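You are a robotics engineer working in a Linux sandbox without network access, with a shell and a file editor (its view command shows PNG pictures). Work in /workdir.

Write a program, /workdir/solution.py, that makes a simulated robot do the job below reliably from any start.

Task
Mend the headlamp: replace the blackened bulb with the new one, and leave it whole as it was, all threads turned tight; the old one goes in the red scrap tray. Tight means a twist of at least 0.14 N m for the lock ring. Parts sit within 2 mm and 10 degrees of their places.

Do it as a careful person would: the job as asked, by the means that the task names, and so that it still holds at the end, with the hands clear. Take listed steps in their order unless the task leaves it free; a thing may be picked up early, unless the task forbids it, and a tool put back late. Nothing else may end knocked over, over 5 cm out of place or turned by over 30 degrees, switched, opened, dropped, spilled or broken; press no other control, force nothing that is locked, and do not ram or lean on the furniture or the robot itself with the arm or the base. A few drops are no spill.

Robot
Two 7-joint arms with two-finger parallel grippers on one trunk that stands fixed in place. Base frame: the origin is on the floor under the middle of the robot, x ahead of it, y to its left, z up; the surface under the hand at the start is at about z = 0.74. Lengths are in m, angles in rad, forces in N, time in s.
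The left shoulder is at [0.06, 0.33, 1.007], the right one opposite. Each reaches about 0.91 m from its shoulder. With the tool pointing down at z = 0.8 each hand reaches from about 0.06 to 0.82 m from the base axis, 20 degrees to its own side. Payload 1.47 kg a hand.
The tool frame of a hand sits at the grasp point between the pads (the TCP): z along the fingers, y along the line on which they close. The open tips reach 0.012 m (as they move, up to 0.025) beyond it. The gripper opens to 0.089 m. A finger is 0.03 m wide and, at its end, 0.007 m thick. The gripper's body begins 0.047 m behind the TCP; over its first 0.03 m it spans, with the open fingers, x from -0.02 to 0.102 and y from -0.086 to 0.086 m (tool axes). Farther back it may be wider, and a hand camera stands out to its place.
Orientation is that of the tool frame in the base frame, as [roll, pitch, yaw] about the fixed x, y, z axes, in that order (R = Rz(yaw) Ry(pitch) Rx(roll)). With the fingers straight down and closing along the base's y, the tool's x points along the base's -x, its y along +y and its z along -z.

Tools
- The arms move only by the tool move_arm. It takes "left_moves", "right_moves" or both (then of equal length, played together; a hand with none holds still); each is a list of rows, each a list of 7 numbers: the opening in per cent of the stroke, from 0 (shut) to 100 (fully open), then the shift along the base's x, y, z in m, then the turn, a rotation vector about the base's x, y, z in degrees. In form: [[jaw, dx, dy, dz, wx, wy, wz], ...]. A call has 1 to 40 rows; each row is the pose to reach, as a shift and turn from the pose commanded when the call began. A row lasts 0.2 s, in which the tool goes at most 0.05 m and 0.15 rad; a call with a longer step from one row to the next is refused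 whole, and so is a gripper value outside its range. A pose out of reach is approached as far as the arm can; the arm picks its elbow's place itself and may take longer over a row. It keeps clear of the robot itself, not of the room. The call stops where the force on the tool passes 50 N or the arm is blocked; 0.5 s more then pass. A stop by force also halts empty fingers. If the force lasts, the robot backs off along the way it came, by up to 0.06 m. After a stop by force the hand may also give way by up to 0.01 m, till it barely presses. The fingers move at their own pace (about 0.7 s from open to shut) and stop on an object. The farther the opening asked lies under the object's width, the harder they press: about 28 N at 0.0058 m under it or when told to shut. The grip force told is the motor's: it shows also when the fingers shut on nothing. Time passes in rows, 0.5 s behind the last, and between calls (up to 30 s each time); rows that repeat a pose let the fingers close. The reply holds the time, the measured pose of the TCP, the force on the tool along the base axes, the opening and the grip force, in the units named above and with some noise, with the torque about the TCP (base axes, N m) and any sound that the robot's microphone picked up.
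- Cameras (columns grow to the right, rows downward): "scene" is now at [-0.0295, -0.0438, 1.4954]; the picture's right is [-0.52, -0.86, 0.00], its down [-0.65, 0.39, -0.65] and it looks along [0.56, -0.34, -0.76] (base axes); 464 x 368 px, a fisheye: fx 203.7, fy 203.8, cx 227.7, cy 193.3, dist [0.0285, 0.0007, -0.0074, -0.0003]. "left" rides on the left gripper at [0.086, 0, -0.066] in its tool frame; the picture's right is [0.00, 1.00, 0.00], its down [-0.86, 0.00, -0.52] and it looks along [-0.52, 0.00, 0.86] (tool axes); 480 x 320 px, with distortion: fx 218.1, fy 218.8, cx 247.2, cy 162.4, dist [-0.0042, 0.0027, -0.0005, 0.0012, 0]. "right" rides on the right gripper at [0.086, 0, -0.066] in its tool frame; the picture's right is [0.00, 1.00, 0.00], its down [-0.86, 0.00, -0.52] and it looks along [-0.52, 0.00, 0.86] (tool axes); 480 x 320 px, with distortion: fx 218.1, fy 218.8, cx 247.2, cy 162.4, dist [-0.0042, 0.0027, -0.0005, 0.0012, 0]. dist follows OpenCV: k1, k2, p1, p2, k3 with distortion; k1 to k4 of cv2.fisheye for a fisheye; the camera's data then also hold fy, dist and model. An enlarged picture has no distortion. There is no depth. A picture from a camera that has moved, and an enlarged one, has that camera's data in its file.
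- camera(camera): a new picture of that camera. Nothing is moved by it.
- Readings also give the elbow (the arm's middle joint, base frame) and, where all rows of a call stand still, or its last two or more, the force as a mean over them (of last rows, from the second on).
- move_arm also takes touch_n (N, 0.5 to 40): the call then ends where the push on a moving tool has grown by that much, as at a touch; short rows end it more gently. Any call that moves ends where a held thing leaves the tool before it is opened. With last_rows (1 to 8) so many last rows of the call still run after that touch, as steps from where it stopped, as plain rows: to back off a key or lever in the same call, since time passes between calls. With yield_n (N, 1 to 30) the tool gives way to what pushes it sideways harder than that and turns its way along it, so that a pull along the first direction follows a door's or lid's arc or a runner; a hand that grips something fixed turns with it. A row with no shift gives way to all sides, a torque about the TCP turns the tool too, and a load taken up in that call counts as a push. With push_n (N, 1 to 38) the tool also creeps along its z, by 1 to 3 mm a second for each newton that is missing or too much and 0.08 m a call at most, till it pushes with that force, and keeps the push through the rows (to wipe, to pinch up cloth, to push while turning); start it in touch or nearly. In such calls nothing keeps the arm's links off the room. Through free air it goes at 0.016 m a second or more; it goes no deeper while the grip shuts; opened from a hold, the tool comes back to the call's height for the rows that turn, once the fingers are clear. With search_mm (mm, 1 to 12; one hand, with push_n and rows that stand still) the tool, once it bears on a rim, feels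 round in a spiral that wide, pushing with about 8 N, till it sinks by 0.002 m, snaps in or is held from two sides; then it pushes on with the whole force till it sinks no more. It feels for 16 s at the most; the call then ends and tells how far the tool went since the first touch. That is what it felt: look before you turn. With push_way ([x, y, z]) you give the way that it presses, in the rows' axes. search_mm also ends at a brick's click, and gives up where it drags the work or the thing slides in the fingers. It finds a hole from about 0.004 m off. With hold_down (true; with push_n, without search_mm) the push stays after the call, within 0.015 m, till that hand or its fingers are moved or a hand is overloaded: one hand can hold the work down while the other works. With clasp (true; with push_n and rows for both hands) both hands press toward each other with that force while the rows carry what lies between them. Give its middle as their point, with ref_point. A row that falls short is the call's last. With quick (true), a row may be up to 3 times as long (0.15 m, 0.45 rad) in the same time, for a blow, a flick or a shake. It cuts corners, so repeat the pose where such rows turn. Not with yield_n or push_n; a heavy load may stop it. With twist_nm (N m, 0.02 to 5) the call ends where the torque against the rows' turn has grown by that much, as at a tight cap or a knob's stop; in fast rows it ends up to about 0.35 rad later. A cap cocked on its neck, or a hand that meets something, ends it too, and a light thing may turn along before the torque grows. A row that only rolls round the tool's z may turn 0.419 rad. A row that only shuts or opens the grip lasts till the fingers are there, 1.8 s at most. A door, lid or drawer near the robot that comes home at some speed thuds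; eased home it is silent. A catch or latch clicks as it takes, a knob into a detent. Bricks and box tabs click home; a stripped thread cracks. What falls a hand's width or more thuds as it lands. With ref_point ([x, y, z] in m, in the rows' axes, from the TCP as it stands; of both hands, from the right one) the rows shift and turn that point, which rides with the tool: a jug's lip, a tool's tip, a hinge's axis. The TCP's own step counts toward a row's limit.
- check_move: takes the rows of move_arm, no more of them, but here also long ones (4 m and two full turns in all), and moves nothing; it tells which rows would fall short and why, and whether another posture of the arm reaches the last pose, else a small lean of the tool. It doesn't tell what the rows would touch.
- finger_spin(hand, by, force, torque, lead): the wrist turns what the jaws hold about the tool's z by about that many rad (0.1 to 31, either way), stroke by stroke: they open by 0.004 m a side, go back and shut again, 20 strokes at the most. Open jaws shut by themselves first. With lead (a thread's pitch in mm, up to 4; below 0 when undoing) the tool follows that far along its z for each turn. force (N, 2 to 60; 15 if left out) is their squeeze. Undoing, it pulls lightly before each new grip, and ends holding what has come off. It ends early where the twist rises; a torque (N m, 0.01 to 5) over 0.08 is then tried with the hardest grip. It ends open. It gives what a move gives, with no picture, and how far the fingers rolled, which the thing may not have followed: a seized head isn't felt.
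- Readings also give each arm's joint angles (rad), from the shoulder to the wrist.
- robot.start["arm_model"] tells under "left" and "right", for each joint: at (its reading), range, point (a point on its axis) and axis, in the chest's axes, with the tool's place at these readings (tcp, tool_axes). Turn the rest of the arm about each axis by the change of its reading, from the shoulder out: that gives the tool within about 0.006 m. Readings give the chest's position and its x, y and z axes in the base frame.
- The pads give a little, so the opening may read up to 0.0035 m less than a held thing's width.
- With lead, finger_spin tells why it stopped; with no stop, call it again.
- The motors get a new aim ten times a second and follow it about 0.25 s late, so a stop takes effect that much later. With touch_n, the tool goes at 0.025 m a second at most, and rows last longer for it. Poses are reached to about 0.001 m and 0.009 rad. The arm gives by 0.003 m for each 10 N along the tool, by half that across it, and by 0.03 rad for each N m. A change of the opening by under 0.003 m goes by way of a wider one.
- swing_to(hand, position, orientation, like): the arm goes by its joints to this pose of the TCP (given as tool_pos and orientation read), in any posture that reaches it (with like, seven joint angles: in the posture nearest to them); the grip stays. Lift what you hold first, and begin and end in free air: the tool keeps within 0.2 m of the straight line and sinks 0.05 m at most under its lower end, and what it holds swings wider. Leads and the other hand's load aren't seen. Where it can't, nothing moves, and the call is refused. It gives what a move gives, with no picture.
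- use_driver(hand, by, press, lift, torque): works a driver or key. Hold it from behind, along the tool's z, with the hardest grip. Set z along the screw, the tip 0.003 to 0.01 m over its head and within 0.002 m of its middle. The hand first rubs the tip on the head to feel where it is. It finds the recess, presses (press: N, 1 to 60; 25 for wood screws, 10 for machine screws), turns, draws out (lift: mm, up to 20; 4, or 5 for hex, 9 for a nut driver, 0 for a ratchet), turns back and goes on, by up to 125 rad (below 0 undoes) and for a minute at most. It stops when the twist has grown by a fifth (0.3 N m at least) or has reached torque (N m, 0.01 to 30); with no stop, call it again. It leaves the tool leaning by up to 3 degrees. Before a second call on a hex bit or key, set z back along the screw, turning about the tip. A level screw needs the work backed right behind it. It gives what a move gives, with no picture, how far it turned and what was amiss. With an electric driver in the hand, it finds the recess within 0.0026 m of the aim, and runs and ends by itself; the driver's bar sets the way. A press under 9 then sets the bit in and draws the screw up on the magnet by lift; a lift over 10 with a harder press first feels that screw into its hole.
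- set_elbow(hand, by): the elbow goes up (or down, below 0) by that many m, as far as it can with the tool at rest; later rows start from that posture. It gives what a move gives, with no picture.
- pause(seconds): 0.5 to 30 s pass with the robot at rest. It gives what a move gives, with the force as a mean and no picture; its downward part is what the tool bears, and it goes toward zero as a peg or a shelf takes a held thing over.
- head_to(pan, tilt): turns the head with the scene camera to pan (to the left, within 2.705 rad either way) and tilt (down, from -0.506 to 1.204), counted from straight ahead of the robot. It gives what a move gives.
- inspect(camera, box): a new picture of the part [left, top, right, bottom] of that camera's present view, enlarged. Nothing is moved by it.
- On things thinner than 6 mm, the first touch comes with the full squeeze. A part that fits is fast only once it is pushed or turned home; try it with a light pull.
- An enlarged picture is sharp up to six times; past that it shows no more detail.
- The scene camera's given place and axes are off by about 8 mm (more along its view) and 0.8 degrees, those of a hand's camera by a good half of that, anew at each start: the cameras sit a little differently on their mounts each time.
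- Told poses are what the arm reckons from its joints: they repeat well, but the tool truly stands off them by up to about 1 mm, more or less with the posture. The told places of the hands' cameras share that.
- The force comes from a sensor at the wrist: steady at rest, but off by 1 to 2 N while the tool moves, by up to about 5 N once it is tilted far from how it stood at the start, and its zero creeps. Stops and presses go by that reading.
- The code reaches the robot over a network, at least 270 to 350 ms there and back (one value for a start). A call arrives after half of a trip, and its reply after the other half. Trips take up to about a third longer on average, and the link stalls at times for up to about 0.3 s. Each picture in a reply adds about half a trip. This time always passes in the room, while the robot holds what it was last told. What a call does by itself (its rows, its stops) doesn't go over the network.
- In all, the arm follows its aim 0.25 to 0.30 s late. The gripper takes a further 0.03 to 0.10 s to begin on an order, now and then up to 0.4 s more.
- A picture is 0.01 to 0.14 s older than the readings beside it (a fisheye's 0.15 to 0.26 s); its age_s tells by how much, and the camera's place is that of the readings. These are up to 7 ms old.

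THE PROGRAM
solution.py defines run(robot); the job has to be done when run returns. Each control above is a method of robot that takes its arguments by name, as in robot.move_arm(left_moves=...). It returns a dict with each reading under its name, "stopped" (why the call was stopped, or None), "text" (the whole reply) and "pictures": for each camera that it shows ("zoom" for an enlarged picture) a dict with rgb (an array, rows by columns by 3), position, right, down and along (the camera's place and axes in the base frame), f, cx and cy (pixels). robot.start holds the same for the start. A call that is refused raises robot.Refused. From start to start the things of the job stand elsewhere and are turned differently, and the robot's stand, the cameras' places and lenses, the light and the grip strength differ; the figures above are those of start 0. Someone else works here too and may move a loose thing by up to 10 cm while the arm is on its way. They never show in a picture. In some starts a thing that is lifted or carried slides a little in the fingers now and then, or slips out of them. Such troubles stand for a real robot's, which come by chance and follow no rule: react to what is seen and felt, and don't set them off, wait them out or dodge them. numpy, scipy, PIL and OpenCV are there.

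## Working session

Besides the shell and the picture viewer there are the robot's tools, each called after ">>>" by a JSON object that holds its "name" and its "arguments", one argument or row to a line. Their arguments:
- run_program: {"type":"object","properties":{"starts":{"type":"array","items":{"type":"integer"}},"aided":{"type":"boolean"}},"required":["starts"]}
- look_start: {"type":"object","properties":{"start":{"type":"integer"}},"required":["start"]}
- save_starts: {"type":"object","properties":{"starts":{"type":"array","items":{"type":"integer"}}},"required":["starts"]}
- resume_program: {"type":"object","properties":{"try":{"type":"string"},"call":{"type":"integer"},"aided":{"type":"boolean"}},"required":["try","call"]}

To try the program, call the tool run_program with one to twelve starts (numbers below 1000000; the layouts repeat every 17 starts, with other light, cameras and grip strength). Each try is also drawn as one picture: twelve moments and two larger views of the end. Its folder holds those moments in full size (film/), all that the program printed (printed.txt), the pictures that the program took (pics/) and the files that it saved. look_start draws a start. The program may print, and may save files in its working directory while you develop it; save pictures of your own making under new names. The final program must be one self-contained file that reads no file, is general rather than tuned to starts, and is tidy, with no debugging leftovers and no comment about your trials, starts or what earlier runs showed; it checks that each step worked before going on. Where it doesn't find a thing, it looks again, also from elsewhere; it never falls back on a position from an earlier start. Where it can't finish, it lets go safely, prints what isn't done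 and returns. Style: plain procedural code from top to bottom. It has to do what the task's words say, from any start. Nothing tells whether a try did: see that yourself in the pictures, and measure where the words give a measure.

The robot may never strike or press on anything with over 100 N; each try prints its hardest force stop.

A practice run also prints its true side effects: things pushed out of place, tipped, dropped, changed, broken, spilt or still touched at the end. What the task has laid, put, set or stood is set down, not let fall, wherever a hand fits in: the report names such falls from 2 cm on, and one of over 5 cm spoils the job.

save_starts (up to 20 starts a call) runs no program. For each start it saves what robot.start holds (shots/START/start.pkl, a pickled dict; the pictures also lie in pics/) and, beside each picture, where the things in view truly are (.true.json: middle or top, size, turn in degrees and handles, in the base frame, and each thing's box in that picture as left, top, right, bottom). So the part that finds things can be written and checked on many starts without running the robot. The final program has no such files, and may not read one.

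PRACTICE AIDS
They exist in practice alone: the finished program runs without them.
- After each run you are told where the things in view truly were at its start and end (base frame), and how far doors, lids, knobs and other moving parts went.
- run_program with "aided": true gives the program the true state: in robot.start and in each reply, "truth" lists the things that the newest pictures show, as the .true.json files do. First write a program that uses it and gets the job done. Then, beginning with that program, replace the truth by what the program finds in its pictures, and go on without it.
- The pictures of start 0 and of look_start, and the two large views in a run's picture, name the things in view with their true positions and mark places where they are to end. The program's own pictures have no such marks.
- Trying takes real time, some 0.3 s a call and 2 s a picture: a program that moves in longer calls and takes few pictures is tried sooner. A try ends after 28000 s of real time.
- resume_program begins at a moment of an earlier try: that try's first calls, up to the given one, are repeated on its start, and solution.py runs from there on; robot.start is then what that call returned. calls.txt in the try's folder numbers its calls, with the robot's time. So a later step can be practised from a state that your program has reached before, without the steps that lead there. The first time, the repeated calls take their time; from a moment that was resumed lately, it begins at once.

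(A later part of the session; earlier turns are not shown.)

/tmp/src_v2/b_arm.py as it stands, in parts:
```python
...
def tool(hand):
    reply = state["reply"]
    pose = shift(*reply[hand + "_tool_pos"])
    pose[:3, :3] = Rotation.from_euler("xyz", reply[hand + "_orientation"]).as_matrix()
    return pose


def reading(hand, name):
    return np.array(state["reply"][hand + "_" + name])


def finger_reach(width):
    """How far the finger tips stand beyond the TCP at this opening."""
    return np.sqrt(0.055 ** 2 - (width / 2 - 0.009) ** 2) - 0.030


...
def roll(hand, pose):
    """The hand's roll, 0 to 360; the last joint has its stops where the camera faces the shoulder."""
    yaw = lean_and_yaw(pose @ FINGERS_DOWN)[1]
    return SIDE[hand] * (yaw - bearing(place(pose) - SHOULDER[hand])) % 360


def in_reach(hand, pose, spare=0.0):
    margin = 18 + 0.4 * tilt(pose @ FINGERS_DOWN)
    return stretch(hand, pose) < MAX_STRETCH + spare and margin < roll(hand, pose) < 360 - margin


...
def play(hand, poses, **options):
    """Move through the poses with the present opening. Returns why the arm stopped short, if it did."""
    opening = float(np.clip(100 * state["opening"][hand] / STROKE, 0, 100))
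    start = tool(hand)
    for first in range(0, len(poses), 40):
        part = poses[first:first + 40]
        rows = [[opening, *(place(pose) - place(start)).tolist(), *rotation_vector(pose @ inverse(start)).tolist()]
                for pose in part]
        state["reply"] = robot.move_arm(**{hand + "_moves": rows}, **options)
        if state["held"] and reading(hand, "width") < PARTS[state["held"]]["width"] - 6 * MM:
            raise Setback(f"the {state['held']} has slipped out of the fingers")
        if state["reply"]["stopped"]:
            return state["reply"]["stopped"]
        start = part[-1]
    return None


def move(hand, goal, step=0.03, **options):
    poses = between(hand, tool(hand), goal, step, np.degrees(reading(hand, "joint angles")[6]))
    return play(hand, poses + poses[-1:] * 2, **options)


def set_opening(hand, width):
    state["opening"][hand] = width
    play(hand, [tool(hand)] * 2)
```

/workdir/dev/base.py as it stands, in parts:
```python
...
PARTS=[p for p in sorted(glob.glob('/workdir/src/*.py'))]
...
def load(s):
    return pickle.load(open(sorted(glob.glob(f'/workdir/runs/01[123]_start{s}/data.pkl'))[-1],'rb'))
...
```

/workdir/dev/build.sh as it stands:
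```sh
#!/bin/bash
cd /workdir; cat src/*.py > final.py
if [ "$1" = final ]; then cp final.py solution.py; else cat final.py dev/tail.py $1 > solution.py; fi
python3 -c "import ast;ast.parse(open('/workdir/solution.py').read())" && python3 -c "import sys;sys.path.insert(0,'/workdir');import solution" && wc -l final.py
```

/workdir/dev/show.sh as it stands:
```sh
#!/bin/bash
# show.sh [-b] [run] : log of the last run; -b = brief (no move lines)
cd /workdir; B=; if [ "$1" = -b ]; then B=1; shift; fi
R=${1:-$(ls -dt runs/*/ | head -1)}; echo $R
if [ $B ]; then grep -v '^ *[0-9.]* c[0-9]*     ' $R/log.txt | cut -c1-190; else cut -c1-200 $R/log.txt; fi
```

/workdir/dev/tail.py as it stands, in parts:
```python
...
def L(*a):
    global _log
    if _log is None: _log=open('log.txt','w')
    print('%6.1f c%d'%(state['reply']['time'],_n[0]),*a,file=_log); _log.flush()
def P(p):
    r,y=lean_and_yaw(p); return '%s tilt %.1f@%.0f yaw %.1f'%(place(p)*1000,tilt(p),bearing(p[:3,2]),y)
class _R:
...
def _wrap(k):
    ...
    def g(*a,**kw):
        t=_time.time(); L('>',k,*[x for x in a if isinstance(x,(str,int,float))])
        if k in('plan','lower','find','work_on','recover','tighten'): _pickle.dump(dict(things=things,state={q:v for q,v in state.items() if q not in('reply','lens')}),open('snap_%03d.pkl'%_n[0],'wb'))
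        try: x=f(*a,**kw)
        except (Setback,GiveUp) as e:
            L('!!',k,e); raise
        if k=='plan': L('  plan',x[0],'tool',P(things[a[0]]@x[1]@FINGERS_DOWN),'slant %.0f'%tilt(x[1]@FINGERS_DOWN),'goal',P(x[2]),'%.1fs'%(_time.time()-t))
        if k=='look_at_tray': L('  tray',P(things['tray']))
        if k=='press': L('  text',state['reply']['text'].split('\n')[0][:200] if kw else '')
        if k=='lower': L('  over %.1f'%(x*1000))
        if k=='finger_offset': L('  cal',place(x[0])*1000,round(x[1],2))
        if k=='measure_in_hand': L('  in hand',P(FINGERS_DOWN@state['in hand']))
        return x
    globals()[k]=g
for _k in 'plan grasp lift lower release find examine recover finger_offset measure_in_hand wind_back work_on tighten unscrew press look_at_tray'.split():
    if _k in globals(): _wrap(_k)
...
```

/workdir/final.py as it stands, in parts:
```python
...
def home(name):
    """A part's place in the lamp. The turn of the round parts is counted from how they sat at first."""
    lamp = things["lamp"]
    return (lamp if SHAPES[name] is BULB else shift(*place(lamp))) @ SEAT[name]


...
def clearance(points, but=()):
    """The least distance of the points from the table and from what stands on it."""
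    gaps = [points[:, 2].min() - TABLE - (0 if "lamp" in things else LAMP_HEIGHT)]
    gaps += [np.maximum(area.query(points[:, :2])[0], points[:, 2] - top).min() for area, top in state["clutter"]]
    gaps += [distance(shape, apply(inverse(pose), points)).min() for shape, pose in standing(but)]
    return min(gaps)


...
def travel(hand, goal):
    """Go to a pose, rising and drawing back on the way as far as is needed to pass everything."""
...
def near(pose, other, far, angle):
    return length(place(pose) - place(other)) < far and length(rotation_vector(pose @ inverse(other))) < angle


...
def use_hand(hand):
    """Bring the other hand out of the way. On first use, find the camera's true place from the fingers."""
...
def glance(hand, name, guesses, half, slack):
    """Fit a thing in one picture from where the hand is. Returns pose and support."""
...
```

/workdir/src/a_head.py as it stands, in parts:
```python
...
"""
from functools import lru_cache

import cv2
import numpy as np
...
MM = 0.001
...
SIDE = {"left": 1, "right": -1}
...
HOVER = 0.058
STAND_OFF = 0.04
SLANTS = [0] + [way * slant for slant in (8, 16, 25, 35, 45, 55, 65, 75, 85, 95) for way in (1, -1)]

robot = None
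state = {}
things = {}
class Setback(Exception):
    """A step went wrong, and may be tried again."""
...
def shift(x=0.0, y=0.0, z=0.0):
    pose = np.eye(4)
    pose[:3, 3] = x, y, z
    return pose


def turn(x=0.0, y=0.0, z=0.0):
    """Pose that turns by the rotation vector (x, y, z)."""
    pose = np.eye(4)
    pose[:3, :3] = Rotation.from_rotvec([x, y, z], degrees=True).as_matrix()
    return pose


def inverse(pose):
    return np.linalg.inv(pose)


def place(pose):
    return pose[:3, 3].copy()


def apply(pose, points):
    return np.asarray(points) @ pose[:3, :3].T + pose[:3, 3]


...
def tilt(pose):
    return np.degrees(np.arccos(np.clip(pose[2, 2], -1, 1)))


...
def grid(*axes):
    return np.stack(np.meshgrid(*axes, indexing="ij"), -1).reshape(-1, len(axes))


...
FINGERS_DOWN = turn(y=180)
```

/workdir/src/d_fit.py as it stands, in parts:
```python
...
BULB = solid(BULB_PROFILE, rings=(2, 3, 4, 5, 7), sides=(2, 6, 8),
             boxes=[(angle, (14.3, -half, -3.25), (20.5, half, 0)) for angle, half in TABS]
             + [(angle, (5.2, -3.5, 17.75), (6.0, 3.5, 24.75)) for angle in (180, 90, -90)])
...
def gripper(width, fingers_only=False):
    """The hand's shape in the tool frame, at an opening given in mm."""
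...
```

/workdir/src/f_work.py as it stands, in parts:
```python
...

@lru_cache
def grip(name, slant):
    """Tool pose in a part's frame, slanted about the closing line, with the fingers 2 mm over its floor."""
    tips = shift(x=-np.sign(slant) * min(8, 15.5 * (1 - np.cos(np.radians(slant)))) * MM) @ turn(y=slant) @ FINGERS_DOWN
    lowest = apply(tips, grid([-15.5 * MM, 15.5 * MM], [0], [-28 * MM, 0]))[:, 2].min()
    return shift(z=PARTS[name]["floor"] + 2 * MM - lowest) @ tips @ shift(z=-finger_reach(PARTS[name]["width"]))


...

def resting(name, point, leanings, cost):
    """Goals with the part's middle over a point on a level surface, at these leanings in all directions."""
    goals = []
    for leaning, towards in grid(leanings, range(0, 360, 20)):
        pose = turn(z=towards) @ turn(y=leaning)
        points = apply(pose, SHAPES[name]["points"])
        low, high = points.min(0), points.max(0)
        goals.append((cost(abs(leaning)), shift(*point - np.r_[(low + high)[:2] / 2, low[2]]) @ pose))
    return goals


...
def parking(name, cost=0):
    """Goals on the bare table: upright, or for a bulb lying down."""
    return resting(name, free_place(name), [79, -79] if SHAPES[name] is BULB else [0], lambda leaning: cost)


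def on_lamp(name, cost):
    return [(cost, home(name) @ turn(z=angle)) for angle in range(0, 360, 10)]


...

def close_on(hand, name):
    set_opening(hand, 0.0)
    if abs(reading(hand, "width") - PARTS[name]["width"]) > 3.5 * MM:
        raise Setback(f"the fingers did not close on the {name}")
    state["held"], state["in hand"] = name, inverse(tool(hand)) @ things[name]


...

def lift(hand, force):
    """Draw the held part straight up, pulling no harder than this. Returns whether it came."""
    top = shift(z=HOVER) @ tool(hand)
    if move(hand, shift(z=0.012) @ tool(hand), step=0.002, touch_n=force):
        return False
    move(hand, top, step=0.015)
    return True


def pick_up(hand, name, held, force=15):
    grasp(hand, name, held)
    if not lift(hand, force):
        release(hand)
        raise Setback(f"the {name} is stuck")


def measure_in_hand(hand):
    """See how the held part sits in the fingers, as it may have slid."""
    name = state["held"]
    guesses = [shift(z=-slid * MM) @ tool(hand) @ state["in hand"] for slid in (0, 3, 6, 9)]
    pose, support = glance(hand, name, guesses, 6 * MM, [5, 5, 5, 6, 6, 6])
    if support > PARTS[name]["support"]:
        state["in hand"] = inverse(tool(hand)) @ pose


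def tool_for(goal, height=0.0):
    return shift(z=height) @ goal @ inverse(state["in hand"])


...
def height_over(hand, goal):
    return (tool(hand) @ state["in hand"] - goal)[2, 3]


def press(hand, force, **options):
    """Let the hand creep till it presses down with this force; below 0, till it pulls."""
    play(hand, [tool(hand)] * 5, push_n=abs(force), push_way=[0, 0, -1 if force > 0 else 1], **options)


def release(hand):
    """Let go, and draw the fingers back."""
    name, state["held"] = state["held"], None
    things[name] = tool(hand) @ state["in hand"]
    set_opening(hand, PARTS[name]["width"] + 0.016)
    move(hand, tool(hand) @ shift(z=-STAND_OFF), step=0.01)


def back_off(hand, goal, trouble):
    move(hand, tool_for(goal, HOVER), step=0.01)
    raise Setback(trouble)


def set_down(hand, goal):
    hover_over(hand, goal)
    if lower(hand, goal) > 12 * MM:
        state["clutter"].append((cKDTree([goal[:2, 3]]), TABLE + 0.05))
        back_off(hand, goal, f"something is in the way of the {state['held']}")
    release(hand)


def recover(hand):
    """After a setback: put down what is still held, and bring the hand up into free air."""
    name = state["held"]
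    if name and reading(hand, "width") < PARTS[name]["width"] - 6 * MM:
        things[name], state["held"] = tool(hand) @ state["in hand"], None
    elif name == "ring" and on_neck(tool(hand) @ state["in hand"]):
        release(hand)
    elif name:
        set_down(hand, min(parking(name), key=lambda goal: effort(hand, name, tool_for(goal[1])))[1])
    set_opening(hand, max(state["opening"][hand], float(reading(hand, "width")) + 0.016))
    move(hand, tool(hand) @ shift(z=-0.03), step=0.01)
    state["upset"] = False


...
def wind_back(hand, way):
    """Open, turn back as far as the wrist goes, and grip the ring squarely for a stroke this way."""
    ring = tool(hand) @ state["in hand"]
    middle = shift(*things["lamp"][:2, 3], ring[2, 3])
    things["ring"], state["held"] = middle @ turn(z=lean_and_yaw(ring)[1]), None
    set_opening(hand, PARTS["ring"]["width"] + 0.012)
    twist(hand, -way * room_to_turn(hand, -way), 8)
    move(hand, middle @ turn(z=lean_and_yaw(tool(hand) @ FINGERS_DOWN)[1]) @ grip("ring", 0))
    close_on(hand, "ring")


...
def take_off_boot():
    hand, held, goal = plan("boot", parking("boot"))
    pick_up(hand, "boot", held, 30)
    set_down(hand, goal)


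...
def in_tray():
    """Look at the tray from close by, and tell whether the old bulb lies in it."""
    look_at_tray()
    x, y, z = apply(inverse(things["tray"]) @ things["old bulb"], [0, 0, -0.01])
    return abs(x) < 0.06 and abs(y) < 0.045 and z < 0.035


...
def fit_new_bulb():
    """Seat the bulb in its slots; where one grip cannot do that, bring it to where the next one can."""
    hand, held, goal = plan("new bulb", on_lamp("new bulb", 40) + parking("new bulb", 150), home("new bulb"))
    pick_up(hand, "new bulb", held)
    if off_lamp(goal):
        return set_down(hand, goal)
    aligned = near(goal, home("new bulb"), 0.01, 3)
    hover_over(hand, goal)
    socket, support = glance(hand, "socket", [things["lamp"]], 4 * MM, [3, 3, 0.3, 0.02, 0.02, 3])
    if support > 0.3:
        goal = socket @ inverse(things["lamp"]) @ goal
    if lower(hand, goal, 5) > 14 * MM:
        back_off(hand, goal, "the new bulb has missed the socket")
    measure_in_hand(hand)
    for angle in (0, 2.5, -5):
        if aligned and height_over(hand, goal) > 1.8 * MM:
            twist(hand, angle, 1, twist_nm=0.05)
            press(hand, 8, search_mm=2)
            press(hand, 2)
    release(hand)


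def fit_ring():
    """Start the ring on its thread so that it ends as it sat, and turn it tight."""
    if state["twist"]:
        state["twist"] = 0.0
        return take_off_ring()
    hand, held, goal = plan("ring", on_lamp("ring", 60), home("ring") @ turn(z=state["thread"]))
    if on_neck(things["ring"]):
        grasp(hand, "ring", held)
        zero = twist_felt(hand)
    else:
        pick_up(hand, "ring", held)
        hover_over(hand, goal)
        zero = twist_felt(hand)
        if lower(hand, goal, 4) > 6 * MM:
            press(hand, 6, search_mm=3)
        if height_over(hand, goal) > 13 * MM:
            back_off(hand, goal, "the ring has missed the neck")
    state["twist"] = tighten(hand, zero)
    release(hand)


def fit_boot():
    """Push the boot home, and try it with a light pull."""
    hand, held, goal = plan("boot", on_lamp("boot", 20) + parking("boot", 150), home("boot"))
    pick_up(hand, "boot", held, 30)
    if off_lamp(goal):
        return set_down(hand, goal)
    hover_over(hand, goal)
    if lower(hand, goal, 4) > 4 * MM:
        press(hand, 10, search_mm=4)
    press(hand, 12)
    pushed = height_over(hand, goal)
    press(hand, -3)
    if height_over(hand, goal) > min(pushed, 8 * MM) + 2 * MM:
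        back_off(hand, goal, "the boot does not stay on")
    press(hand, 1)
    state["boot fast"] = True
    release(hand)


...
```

```bash
cd /workdir && python3 - <<'E'
def sub(f,a,b,n=1):
    s=open(f).read(); assert s.count(a)==n,(f,a,s.count(a)); open(f,'w').write(s.replace(a,b))
def block(f,a,b,new):
    s=open(f).read(); i=s.index(a); j=s.index(b,i) if b else len(s); open(f,'w').write(s[:i]+new+s[j:])
f='src/f_work.py'
block(f,'@lru_cache\ndef grip','def resting','''def grip(width, floor, slant=0):
    """Tool pose in a part's frame, slanted about the closing line, with the fingers 2 mm over a floor."""
    beyond = np.sign(slant) * min(8, 15.5 * (1 - np.cos(np.radians(slant)))) * MM
    tips = shift(x=-beyond) @ turn(y=slant) @ FINGERS_DOWN
    lowest = apply(tips, grid([-15.5 * MM, 15.5 * MM], [0], [-28 * MM, 0]))[:, 2].min()
    return shift(z=floor + 2 * MM - lowest) @ tips @ shift(z=-finger_reach(width))


def grips(name):
    """The ways to hold a part, as cost, grip and width. At need a bulb is held by its flange."""
    part = PARTS[name]
    holds = [(0, part["width"], part["floor"])] + [(100, 37 * MM, -19 * MM)] * (part["shape"] is BULB)
    return [(cost + 0.3 * abs(slant), grip(width, floor, slant), width)
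            for cost, width, floor in holds for slant in (SLANTS if name != "ring" else [0])]


def effort(hand, name, pose, width):
    """How awkward it is to take or leave the part with the tool at this pose; infinite if it cannot be done."""
    leaning = tilt(pose @ FINGERS_DOWN)
    if leaning > 58 or not in_reach(hand, pose):
        return np.inf
    above, back = shift(z=HOVER) @ pose, pose @ shift(z=-STAND_OFF)
    if not all(in_reach(hand, other, 7 * MM) for other in (above, back)):
        return np.inf
    if any(near(other, unreached, 0.03, 20) for other in (above, back) for unreached in state["unreached"]):
        return np.inf
    points = gripper(round((width + PLAY) / MM))["points"]
    gap = min(clearance(apply(other, points), but=[name]) for other in (pose, above))
    return np.inf if gap < 0.5 * MM else 0.3 * leaning + 2 * max(0, 12 - gap / MM) + 0.02 * abs(roll(hand, pose) - 150)


def plan(name, goals, exact=None):
    """Choose a hand, a hold (a grip with its width) and a goal for a part.

    The goals are pairs of cost and pose, and leave the part's turn about its own axis open. An exact
    goal fixes that too, and is taken if it can be done easily.
    """
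    least, best = np.inf, None
    for (own_cost, held, width), hand in product(grips(name), SIDE):
        if own_cost > least:
            break
        taking = {angle: own_cost + effort(hand, name, things[name] @ turn(z=angle) @ held, width)
                  for angle in range(0, 360, 10)}
        easiest = min(taking, key=taking.get)
        choices = [(easiest, cost, goal @ turn(z=-easiest)) for cost, goal in goals]
        choices += [(angle, 0, exact) for angle in taking if exact is not None]
        for angle, cost, goal in choices:
            if cost + taking[angle] < least:
                cost += taking[angle] + 1.1 * effort(hand, name, goal @ turn(z=angle) @ held, width)
                if cost < least:
                    least, best = cost, (hand, (turn(z=angle) @ held, width), goal)
    if best is None:
        raise Setback(f"there is no way to take hold of the {name}")
    return best


''')
block(f,'def close_on','def lift','''def close_on(hand, name, width):
    set_opening(hand, 0.0)
    if abs(reading(hand, "width") - width) > 5 * MM:
        raise Setback(f"the fingers did not close on the {name}")
    state["held"], state["in hand"] = name, inverse(tool(hand)) @ things[name]


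def grasp(hand, name, hold):
    """Take hold of a part, after a last look from close by."""
    held, width = hold
    use_hand(hand)
    travel(hand, things[name] @ held @ shift(z=-STAND_OFF))
    set_opening(hand, width + PLAY)
    state["seen"].discard(name)
    pose, support = glance(hand, name, [things[name]], 5 * MM, [3, 3, 0.1, 0.3, 0.3, 1])
    if support < PARTS[name]["support"] or not near(pose, things[name], 6 * MM, 5):
        raise Setback(f"the {name} is no longer where it was")
    things[name] = pose
    move(hand, pose @ held @ shift(z=-STAND_OFF))
    if move(hand, pose @ held, step=0.008, touch_n=8):
        state["unreached"].append(pose @ held @ shift(z=-STAND_OFF))
        raise Setback(f"the fingers met something on their way to the {name}")
    move(hand, pose @ held)
    close_on(hand, name, width)


''')
sub(f,'def pick_up(hand, name, held, force=15):\n    grasp(hand, name, held)','def pick_up(hand, name, hold, force=15):\n    grasp(hand, name, hold)')
block(f,'def press(','def back_off','''def feel_in(hand, force, search_mm):
    """Press the held part down while feeling round for its opening, then ease off."""
    play(hand, [tool(hand)] * 5, push_n=force, push_way=[0, 0, -1], search_mm=search_mm)
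    bear(hand, 1)


def bear(hand, force):
    """Sink or rise in small steps till the hand presses down with this force, or pulls if it is below 0."""
    for _ in range(10):
        excess = reading(hand, "contact_force")[2] - force
        if abs(excess) < 0.8:
            return True
        play(hand, [shift(z=0.3 * MM * excess) @ tool(hand)] * 3)
    return False


def release(hand):
    """Let go, and draw the fingers back."""
    name, state["held"] = state["held"], None
    things[name] = tool(hand) @ state["in hand"]
    set_opening(hand, reading(hand, "width") + PLAY)
    move(hand, tool(hand) @ shift(z=-STAND_OFF), step=0.01)


''')
s=open(f).read()
s=s.replace('hand, held, goal = plan','hand, hold, goal = plan')
for n in ('"boot"','"ring"','"old bulb"','"new bulb"'): s=s.replace(f'{n}, held',f'{n}, hold')
s=s.replace('''        set_down(hand, min(parking(name), key=lambda goal: effort(hand, name, tool_for(goal[1])))[1])
    set_opening(hand, max(state["opening"][hand], float(reading(hand, "width")) + 0.016))''','''        set_down(hand, min(parking(name), key=lambda goal: effort(hand, name, tool_for(goal[1]), width))[1])
    elif state["opening"][hand] == 0:
        set_opening(hand, width + PLAY)''')
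s=s.replace('''    name = state["held"]
    if name and reading(hand, "width") < PARTS[name]["width"] - 6 * MM:
        things[name], state["held"] = tool(hand) @ state["in hand"], None
    elif name == "ring"''','''    name, width = state["held"], float(reading(hand, "width"))
    if name == "ring"''')
s=s.replace('@ grip("ring", 0))\n    close_on(hand, "ring")','@ grip(width, PARTS["ring"]["floor"]))\n    close_on(hand, "ring", width)')
s=s.replace('''    ring = tool(hand) @ state["in hand"]
    middle''','''    ring, width = tool(hand) @ state["in hand"], PARTS["ring"]["width"]
    middle''').replace('set_opening(hand, PARTS["ring"]["width"] + 0.012)','set_opening(hand, width + PLAY)')
s=s.replace('''            press(hand, 8, search_mm=2)
            press(hand, 2)''','''            feel_in(hand, 8, 2)''').replace('press(hand, 6, search_mm=3)','feel_in(hand, 6, 3)').replace('press(hand, 10, search_mm=4)','feel_in(hand, 10, 4)')
s=s.replace('''    press(hand, 12)
    pushed = height_over(hand, goal)
    press(hand, -3)
    if height_over(hand, goal) > min(pushed, 8 * MM) + 2 * MM:
        back_off(hand, goal, "the boot does not stay on")
    press(hand, 1)
''','''    bear(hand, 10)
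    if not bear(hand, -2.5):
        back_off(hand, goal, "the boot does not stay on")
    bear(hand, 1)
''')
open(f,'w').write(s)
sub('src/b_arm.py','''            raise Setback(f"the {state['held']} has slipped out of the fingers")''','''            name, state["held"] = state["held"], None
            things[name] = tool(hand) @ state["in hand"]
            raise Setback(f"the {name} has slipped out of the fingers")''')
sub('src/a_head.py','from functools import lru_cache\n','from functools import lru_cache\nfrom itertools import product\n')
sub('src/a_head.py','STAND_OFF = 0.04\n','STAND_OFF = 0.04\nPLAY = 0.016\n')
t='dev/tail.py'
sub(t,"P(things[a[0]]@x[1]@FINGERS_DOWN),'slant %.0f'%tilt(x[1]@FINGERS_DOWN)","P(things[a[0]]@x[1][0]@FINGERS_DOWN),'slant %.0f w %.0f'%(tilt(x[1][0]@FINGERS_DOWN),x[1][1]*1000)")
sub(t,"unscrew press look_at_tray","unscrew feel_in bear snug look_at_tray")
sub(t,"        if k=='press': L('  text',state['reply']['text'].split('\\n')[0][:200] if kw else '')\n","        if k in('bear','snug'): L('  ->',x)\n")
E
grep -n 'press(\|, held' src/f_work.py; sed -n '/^def recover/,/^# ---/p' src/f_work.py; dev/build.sh; ls runs/027_start0/snap*; python3 - <<'E'
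import sys; sys.path.insert(0,'/workdir/dev')
from base import *
S=pickle.load(open('/workdir/runs/027_start0/end.pkl','rb')); things.update(S['things']); state.update(S['state'])
t=time.time(); h,(g,w),goal=plan("new bulb", on_lamp("new bulb", 40) + parking("new bulb", 150), home("new bulb")); T=things['new bulb']@g
print(h,w,tilt(g@FINGERS_DOWN),place(T),tilt(T@FINGERS_DOWN),effort(h,'new bulb',T,w),place(goal),tilt(goal),time.time()-t)
E
```

```text
43:    for (own_cost, held, width), hand in product(grips(name), SIDE):
def recover(hand):
    """After a setback: put down what is still held, and bring the hand up into free air."""
    name, width = state["held"], float(reading(hand, "width"))
    if name == "ring" and on_neck(tool(hand) @ state["in hand"]):
        release(hand)
    elif name:
        set_down(hand, min(parking(name), key=lambda goal: effort(hand, name, tool_for(goal[1]), width))[1])
    elif state["opening"][hand] == 0:
        set_opening(hand, width + PLAY)
    move(hand, tool(hand) @ shift(z=-0.03), step=0.01)
    state["upset"] = False


# ---------------------------------------------------------------- turning the ring
1313 final.py
runs/027_start0/snap_006.pkl
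runs/027_start0/snap_025.pkl
runs/027_start0/snap_042.pkl
runs/027_start0/snap_057.pkl
runs/027_start0/snap_063.pkl
runs/027_start0/snap_069.pkl
runs/027_start0/snap_092.pkl
runs/027_start0/snap_098.pkl
runs/027_start0/snap_110.pkl
runs/027_start0/snap_120.pkl
runs/027_start0/snap_122.pkl
runs/027_start0/snap_137.pkl
runs/027_start0/snap_143.pkl
runs/027_start0/snap_153.pkl
runs/027_start0/snap_155.pkl
runs/027_start0/snap_165.pkl
runs/027_start0/snap_167.pkl
runs/027_start0/snap_177.pkl
runs/027_start0/snap_179.pkl
runs/027_start0/snap_187.pkl
runs/027_start0/snap_189.pkl
runs/027_start0/snap_199.pkl
runs/027_start0/snap_201.pkl
runs/027_start0/snap_207.pkl
runs/027_start0/snap_209.pkl
runs/027_start0/snap_215.pkl
runs/027_start0/snap_217.pkl
runs/027_start0/snap_223.pkl
right 0.037 35.000000000000014 [ 0.566 -0.008  0.787] 17.89393935729505 26.79028763516771 [ 0.66  -0.05   0.853] 0.0 3.0992205142974854
```

```bash
cd /workdir && python3 - <<'E'
f='src/f_work.py'; s=open(f).read()
a='''    points = gripper(round((width + PLAY) / MM))["points"]
'''
b='''    points = np.vstack([gripper(round(opening / MM))["points"] for opening in (width, width + PLAY)])
'''
assert a in s; open(f,'w').write(s.replace(a,b))
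E
dev/build.sh; python3 - <<'E'
import sys; sys.path.insert(0,'/workdir/dev')
from base import *
S=pickle.load(open('/workdir/runs/027_start0/end.pkl','rb')); things.update(S['things']); state.update(S['state'])
t=time.time(); h,(g,w),goal=plan("new bulb", on_lamp("new bulb", 40) + parking("new bulb", 150), home("new bulb")); T=things['new bulb']@g
print(h,w,tilt(g@FINGERS_DOWN),place(T),tilt(T@FINGERS_DOWN),effort(h,'new bulb',T,w),place(goal),tilt(goal),time.time()-t)
E
for s in 3 13 1 2 5; do echo == $s; dev/show.sh -b runs/027_start$s | grep -A40 'work_on new bulb' | tail -n +1 | grep 'over\|in hand\|plan \(left\|right\)\|!!\|press' | cut -c1-170 | head -12;  grep -A60 '> tighten' runs/027_start$s/log.txt | grep "torque grew\|wind_back" | cut -c1-200 | awk '{print $2,$(NF-16),$(NF-15),$(NF-14)}' | tr '\n' ';'; echo; done
```

```text
1313 final.py
right 0.037 65.00000000000001 [ 0.562 -0.005  0.786] 14.422351944210991 21.092765604554952 [ 0.39  -0.039  0.761] 79.0 5.823366165161133
== 3
  69.7 c48   plan left tool [659.9  50.7 892.9] tilt 0.0@-50 yaw 130.0 slant 0 goal [460.  60. 740.] tilt 0.0@0 yaw -10.0 0.6s
 105.6 c63   in hand [  0.3   0.  -59.9] tilt 0.5@179 yaw -129.8
 116.9 c67   over -0.9
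 133.5 c75   plan left tool [659.9  50.7 864.7] tilt 0.0@-50 yaw 130.0 slant 0 goal [570.  230.  755.2] tilt 0.0@0 yaw 10.0 0.2s
 210.8 c103   in hand [ 1.2 -0.  -8.2] tilt 0.8@-169 yaw -62.3
 222.1 c107   over -0.8
 382.2 c165   plan left tool [704.2 181.4 813.2] tilt 0.2@-65 yaw -94.2 slant 0 goal [660.   50.8 852.7] tilt 0.0@0 yaw 179.6 2.0s
 422.6 c180   in hand [ -0.2   0.  -32.2] tilt 0.1@-83 yaw 62.6
 434.9 c185   over 4.0
 434.9 c186   in hand [ -0.2   0.1 -32.2] tilt 0.3@-123 yaw 62.5
 437.7 c187 > press left 8
 455.1 c188 > press left 2

== 13
  69.5 c49   plan right tool [660.2   0.3 894.2] tilt 0.0@60 yaw -120.0 slant 0 goal [460.  -0. 740.] tilt 0.0@0 yaw -0.0 1.3s
 112.3 c65   in hand [  0.3   0.1 -61.6] tilt 0.4@-147 yaw 120.3
 123.7 c69   over -0.3
 140.5 c77   plan left tool [660.2   0.3 866. ] tilt 0.0@-60 yaw 120.0 slant 0 goal [ 510.  -140.   755.2] tilt 0.0@0 yaw -20.0 0.5s
 219.6 c102   in hand [  0.1  -0.  -10.7] tilt 1.0@176 yaw -54.6
 230.8 c106   over -0.3
 380.0 c155   plan left tool [632.9 104.1 813.3] tilt 0.1@43 yaw -69.3 slant 0 goal [660.    0.3 854.1] tilt 0.0@0 yaw 180.0 9.0s
 428.5 c171   in hand [  0.1  -0.1 -28.2] tilt 0.4@80 yaw 150.0
 441.0 c176   over 2.8
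 441.0 c177   in hand [  0.   -0.1 -28. ] tilt 0.6@135 yaw 150.1
 443.8 c178 > press left 8
 461.3 c179 > press left 2

== 1
  80.1 c52   plan right tool [659.4 -50.2 892.4] tilt 0.0@60 yaw -120.0 slant 0 goal [460. -70. 740.] tilt 0.0@0 yaw -0.0 0.3s
 123.6 c68   in hand [  0.4  -0.  -60.2] tilt 0.1@155 yaw 120.0
 135.2 c72   over -1.3
 152.3 c80   plan right tool [659.4 -50.2 864.2] tilt 0.0@60 yaw -120.0 slant 0 goal [ 520.  -200.   755.2] tilt 0.0@0 yaw -20.0 0.3s
 230.2 c105   in hand [-0.6  0.1 -8.7] tilt 0.5@178 yaw -111.0
 242.0 c109   over -0.9
 385.7 c160   plan left tool [675.9  76.2 815. ] tilt 8.1@-68 yaw -68.8 slant 8 goal [659.6 -50.3 852.3] tilt 0.0@0 yaw 179.2 2.4s
 430.4 c175   in hand [  1.4  -0.  -29.6] tilt 7.9@-178 yaw 69.7
 443.3 c180   over 4.1
 443.3 c181   in hand [  1.  -0. -29.] tilt 8.4@-178 yaw 69.6
 446.3 c182 > press left 8
 456.9 c183 > press left 2

== 2
  72.7 c49   plan right tool [660.2 -50.2 893.2] tilt 0.0@50 yaw -130.0 slant 0 goal [ 500. -170.  740.] tilt 0.0@0 yaw -10.0 0.3s
 116.3 c65   in hand [  0.7  -0.1 -61.5] tilt 0.2@127 yaw 129.8
 127.8 c69   over -0.9
 144.7 c77   plan right tool [660.2 -50.2 865. ] tilt 0.0@50 yaw -130.0 slant 0 goal [500.   70.  755.2] tilt 0.0@0 yaw 30.0 0.3s
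 220.1 c102   in hand [  1.9  -0.3 -14.9] tilt 1.5@159 yaw -108.9
 231.9 c106   over -1.6
 387.8 c157   plan left tool [669.8  66.3 815.6] tilt 8.1@4 yaw 4.0 slant 8 goal [660.5 -50.2 853. ] tilt 0.0@0 yaw 179.7 2.8s
 427.0 c171   in hand [  0.5   0.  -31. ] tilt 6.4@-178 yaw 42.8
 439.8 c176   over 2.8
 439.8 c177   in hand [  0.6   0.  -31. ] tilt 6.6@-178 yaw 43.5
 442.7 c178 > press left 8
 449.4 c179 > press left 2

== 5
  80.8 c55   plan right tool [659.4 -49.  891.8] tilt 0.0@60 yaw -120.0 slant 0 goal [ 500. -170.  740.] tilt 0.0@0 yaw -20.0 0.3s
 123.5 c71   in hand [  0.3  -0.4 -61.4] tilt 0.5@94 yaw 119.6
 135.0 c75   over -1.6
 151.6 c83   plan right tool [659.4 -49.  863.7] tilt 0.0@60 yaw -120.0 slant 0 goal [480.   40.  755.2] tilt 0.0@0 yaw 20.0 0.3s
 228.9 c110   in hand [ -0.6   0.  -10.3] tilt 0.2@-117 yaw -110.3
 240.5 c114   over -2.1
 404.1 c173   plan right tool [696.7  79.1 817.3] tilt 16.1@-173 yaw 7.3 slant 16 goal [659.3 -49.  851.3] tilt 0.0@0 yaw -179.6 2.2s
 448.9 c189   in hand [ -1.5  -0.1 -34.3] tilt 16.3@2 yaw 59.6
 461.2 c194   over 4.1
 461.2 c195   in hand [ -1.4  -0.  -34.3] tilt 16.1@1 yaw 59.9
 464.0 c196 > press right 8
 481.5 c197 > press right 2
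awk: cmd. line:1: (FILENAME=- FNR=1) fatal: attempt to access field -10
awk: cmd. line:1: (FILENAME=- FNR=1) fatal: attempt to access field -10
awk: cmd. line:1: (FILENAME=- FNR=1) fatal: attempt to access field -10
awk: cmd. line:1: (FILENAME=- FNR=1) fatal: attempt to access field -10
awk: cmd. line:1: (FILENAME=- FNR=1) fatal: attempt to access field -10
```

>>> {"name": "run_program", "arguments": {
  "starts": [0,4,7,6,8,10]
}}

```text
start 0: the program ran to its end; ended at 1120 s after 407 calls; force stops 0; side effects: none; picture: runs/028_start0/film.png
truly, at the start (base frame, m): new bulb middle [0.558, -0.003, 0.764], turned 21.0 degrees; rubber boot middle [0.66, -0.05, 0.859], turned -90.0 degrees; scrap top [0.66, -0.32, 0.744], turned -90.0 degrees; yellow marked input gear middle [0.34, 0.09, 0.748], turned -102.0 degrees
truly, at the end (base frame, m): new bulb middle [0.657, -0.05, 0.842], turned -90.0 degrees; rubber boot middle [0.66, -0.05, 0.859], turned -88.0 degrees; blackened bulb middle [0.654, -0.318, 0.755], turned -29.0 degrees; scrap top [0.66, -0.32, 0.744], turned -90.0 degrees; red scrap tray middle [0.66, -0.32, 0.755], turned -90.0 degrees
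Setback: the new bulb has slipped out of the fingers
Setback: the ring is no longer where it was
The lamp is mended; the lock ring was turned to 0.24 N m.

start 4: the program ran to its end; ended at 750 s after 324 calls; force stops 0; side effects: none; picture: runs/028_start4/film.png
truly, at the start (base frame, m): new bulb middle [0.605, 0.305, 0.775], turned -93.0 degrees; rubber boot middle [0.66, 0.1, 0.859], turned -90.0 degrees; scrap top [0.66, -0.17, 0.744], turned -90.0 degrees; yellow marked input gear middle [0.34, 0.24, 0.748], turned -102.0 degrees; bulb block middle [0.7, 0.35, 0.765], turned -90.0 degrees; red scrap tray middle [0.66, -0.17, 0.755], turned -90.0 degrees
truly, at the end (base frame, m): new bulb middle [0.657, 0.1, 0.842], turned -91.0 degrees; rubber boot middle [0.66, 0.1, 0.859], turned -91.0 degrees; blackened bulb middle [0.661, -0.175, 0.756], turned -149.0 degrees; scrap top [0.66, -0.17, 0.744], turned -90.0 degrees; yellow marked input gear middle [0.34, 0.24, 0.748], turned -102.0 degrees; bulb block middle [0.7, 0.35, 0.765], turned -90.0 degrees
The lamp is mended; the lock ring was turned to 0.20 N m.

start 7: the program ran to its end; ended at 756 s after 302 calls; force stops 0; side effects: none; picture: runs/028_start7/film.png
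truly, at the start (base frame, m): new bulb middle [0.547, 0.143, 0.775], turned -137.0 degrees; rubber boot middle [0.66, 0.15, 0.859], turned -90.0 degrees; scrap top [0.66, -0.12, 0.744], turned -90.0 degrees; yellow marked input gear middle [0.34, 0.29, 0.748], turned -102.0 degrees; red scrap tray middle [0.66, -0.12, 0.755], turned -90.0 degrees
truly, at the end (base frame, m): new bulb middle [0.657, 0.15, 0.842], turned -90.0 degrees; rubber boot middle [0.66, 0.15, 0.859], turned -91.0 degrees; blackened bulb middle [0.661, -0.121, 0.755], turned -154.0 degrees; scrap top [0.66, -0.12, 0.744], turned -90.0 degrees; yellow marked input gear middle [0.34, 0.29, 0.748], turned -102.0 degrees; bulb block middle [0.7, 0.4, 0.765], turned -90.0 degrees
The lamp is mended; the lock ring was turned to 0.24 N m.

start 6: the program ran to its end; ended at 835 s after 333 calls; force stops 0; side effects: none; picture: runs/028_start6/film.png
truly, at the start (base frame, m): new bulb middle [0.479, 0.067, 0.775], turned -93.0 degrees; rubber boot middle [0.66, 0.05, 0.859], turned -90.0 degrees; scrap top [0.66, -0.22, 0.744], turned -90.0 degrees; yellow marked input gear middle [0.34, 0.19, 0.748], turned -102.0 degrees; red scrap tray middle [0.66, -0.22, 0.755], turned -90.0 degrees; bulb block middle [0.7, 0.3, 0.765], turned -90.0 degrees
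truly, at the end (base frame, m): new bulb middle [0.657, 0.05, 0.842], turned -90.0 degrees; rubber boot middle [0.66, 0.05, 0.859], turned -90.0 degrees; blackened bulb middle [0.663, -0.224, 0.755], turned -165.0 degrees; scrap top [0.66, -0.22, 0.744], turned -90.0 degrees; yellow marked input gear middle [0.34, 0.19, 0.748], turned -102.0 degrees; bulb block middle [0.7, 0.3, 0.765], turned -90.0 degrees
The lamp is mended; the lock ring was turned to 0.23 N m.

start 8: the program ran to its end; ended at 833 s after 331 calls; force stops 0; side effects: none; picture: runs/028_start8/film.png
truly, at the start (base frame, m): new bulb middle [0.675, 0.17, 0.775], turned 71.0 degrees; rubber boot middle [0.66, 0.05, 0.859], turned -90.0 degrees; scrap top [0.66, -0.22, 0.744], turned -90.0 degrees; yellow marked input gear middle [0.34, 0.19, 0.748], turned -102.0 degrees; bulb block middle [0.7, 0.3, 0.765], turned -90.0 degrees
truly, at the end (base frame, m): new bulb middle [0.657, 0.05, 0.842], turned -91.0 degrees; rubber boot middle [0.66, 0.05, 0.859], turned -90.0 degrees; scrap top [0.66, -0.22, 0.744], turned -90.0 degrees; yellow marked input gear middle [0.34, 0.19, 0.748], turned -102.0 degrees; bulb block middle [0.7, 0.3, 0.765], turned -90.0 degrees
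The lamp is mended; the lock ring was turned to 0.20 N m.

start 10: the program ran to its end; ended at 715 s after 301 calls; force stops 0; side effects: none; picture: runs/028_start10/film.png
truly, at the start (base frame, m): new bulb middle [0.724, 0.256, 0.775], turned -124.0 degrees; rubber boot middle [0.66, 0.15, 0.859], turned -90.0 degrees; scrap top [0.66, -0.12, 0.744], turned -90.0 degrees; yellow marked input gear middle [0.34, 0.29, 0.748], turned -102.0 degrees
truly, at the end (base frame, m): new bulb middle [0.657, 0.15, 0.842], turned -89.0 degrees; rubber boot middle [0.66, 0.15, 0.859], turned -90.0 degrees; blackened bulb middle [0.661, -0.125, 0.756], turned -150.0 degrees; scrap top [0.66, -0.12, 0.744], turned -90.0 degrees; yellow marked input gear middle [0.34, 0.29, 0.748], turned -102.0 degrees; bulb block middle [0.7, 0.4, 0.765], turned -90.0 degrees
The lamp is mended; the lock ring was turned to 0.23 N m.
```

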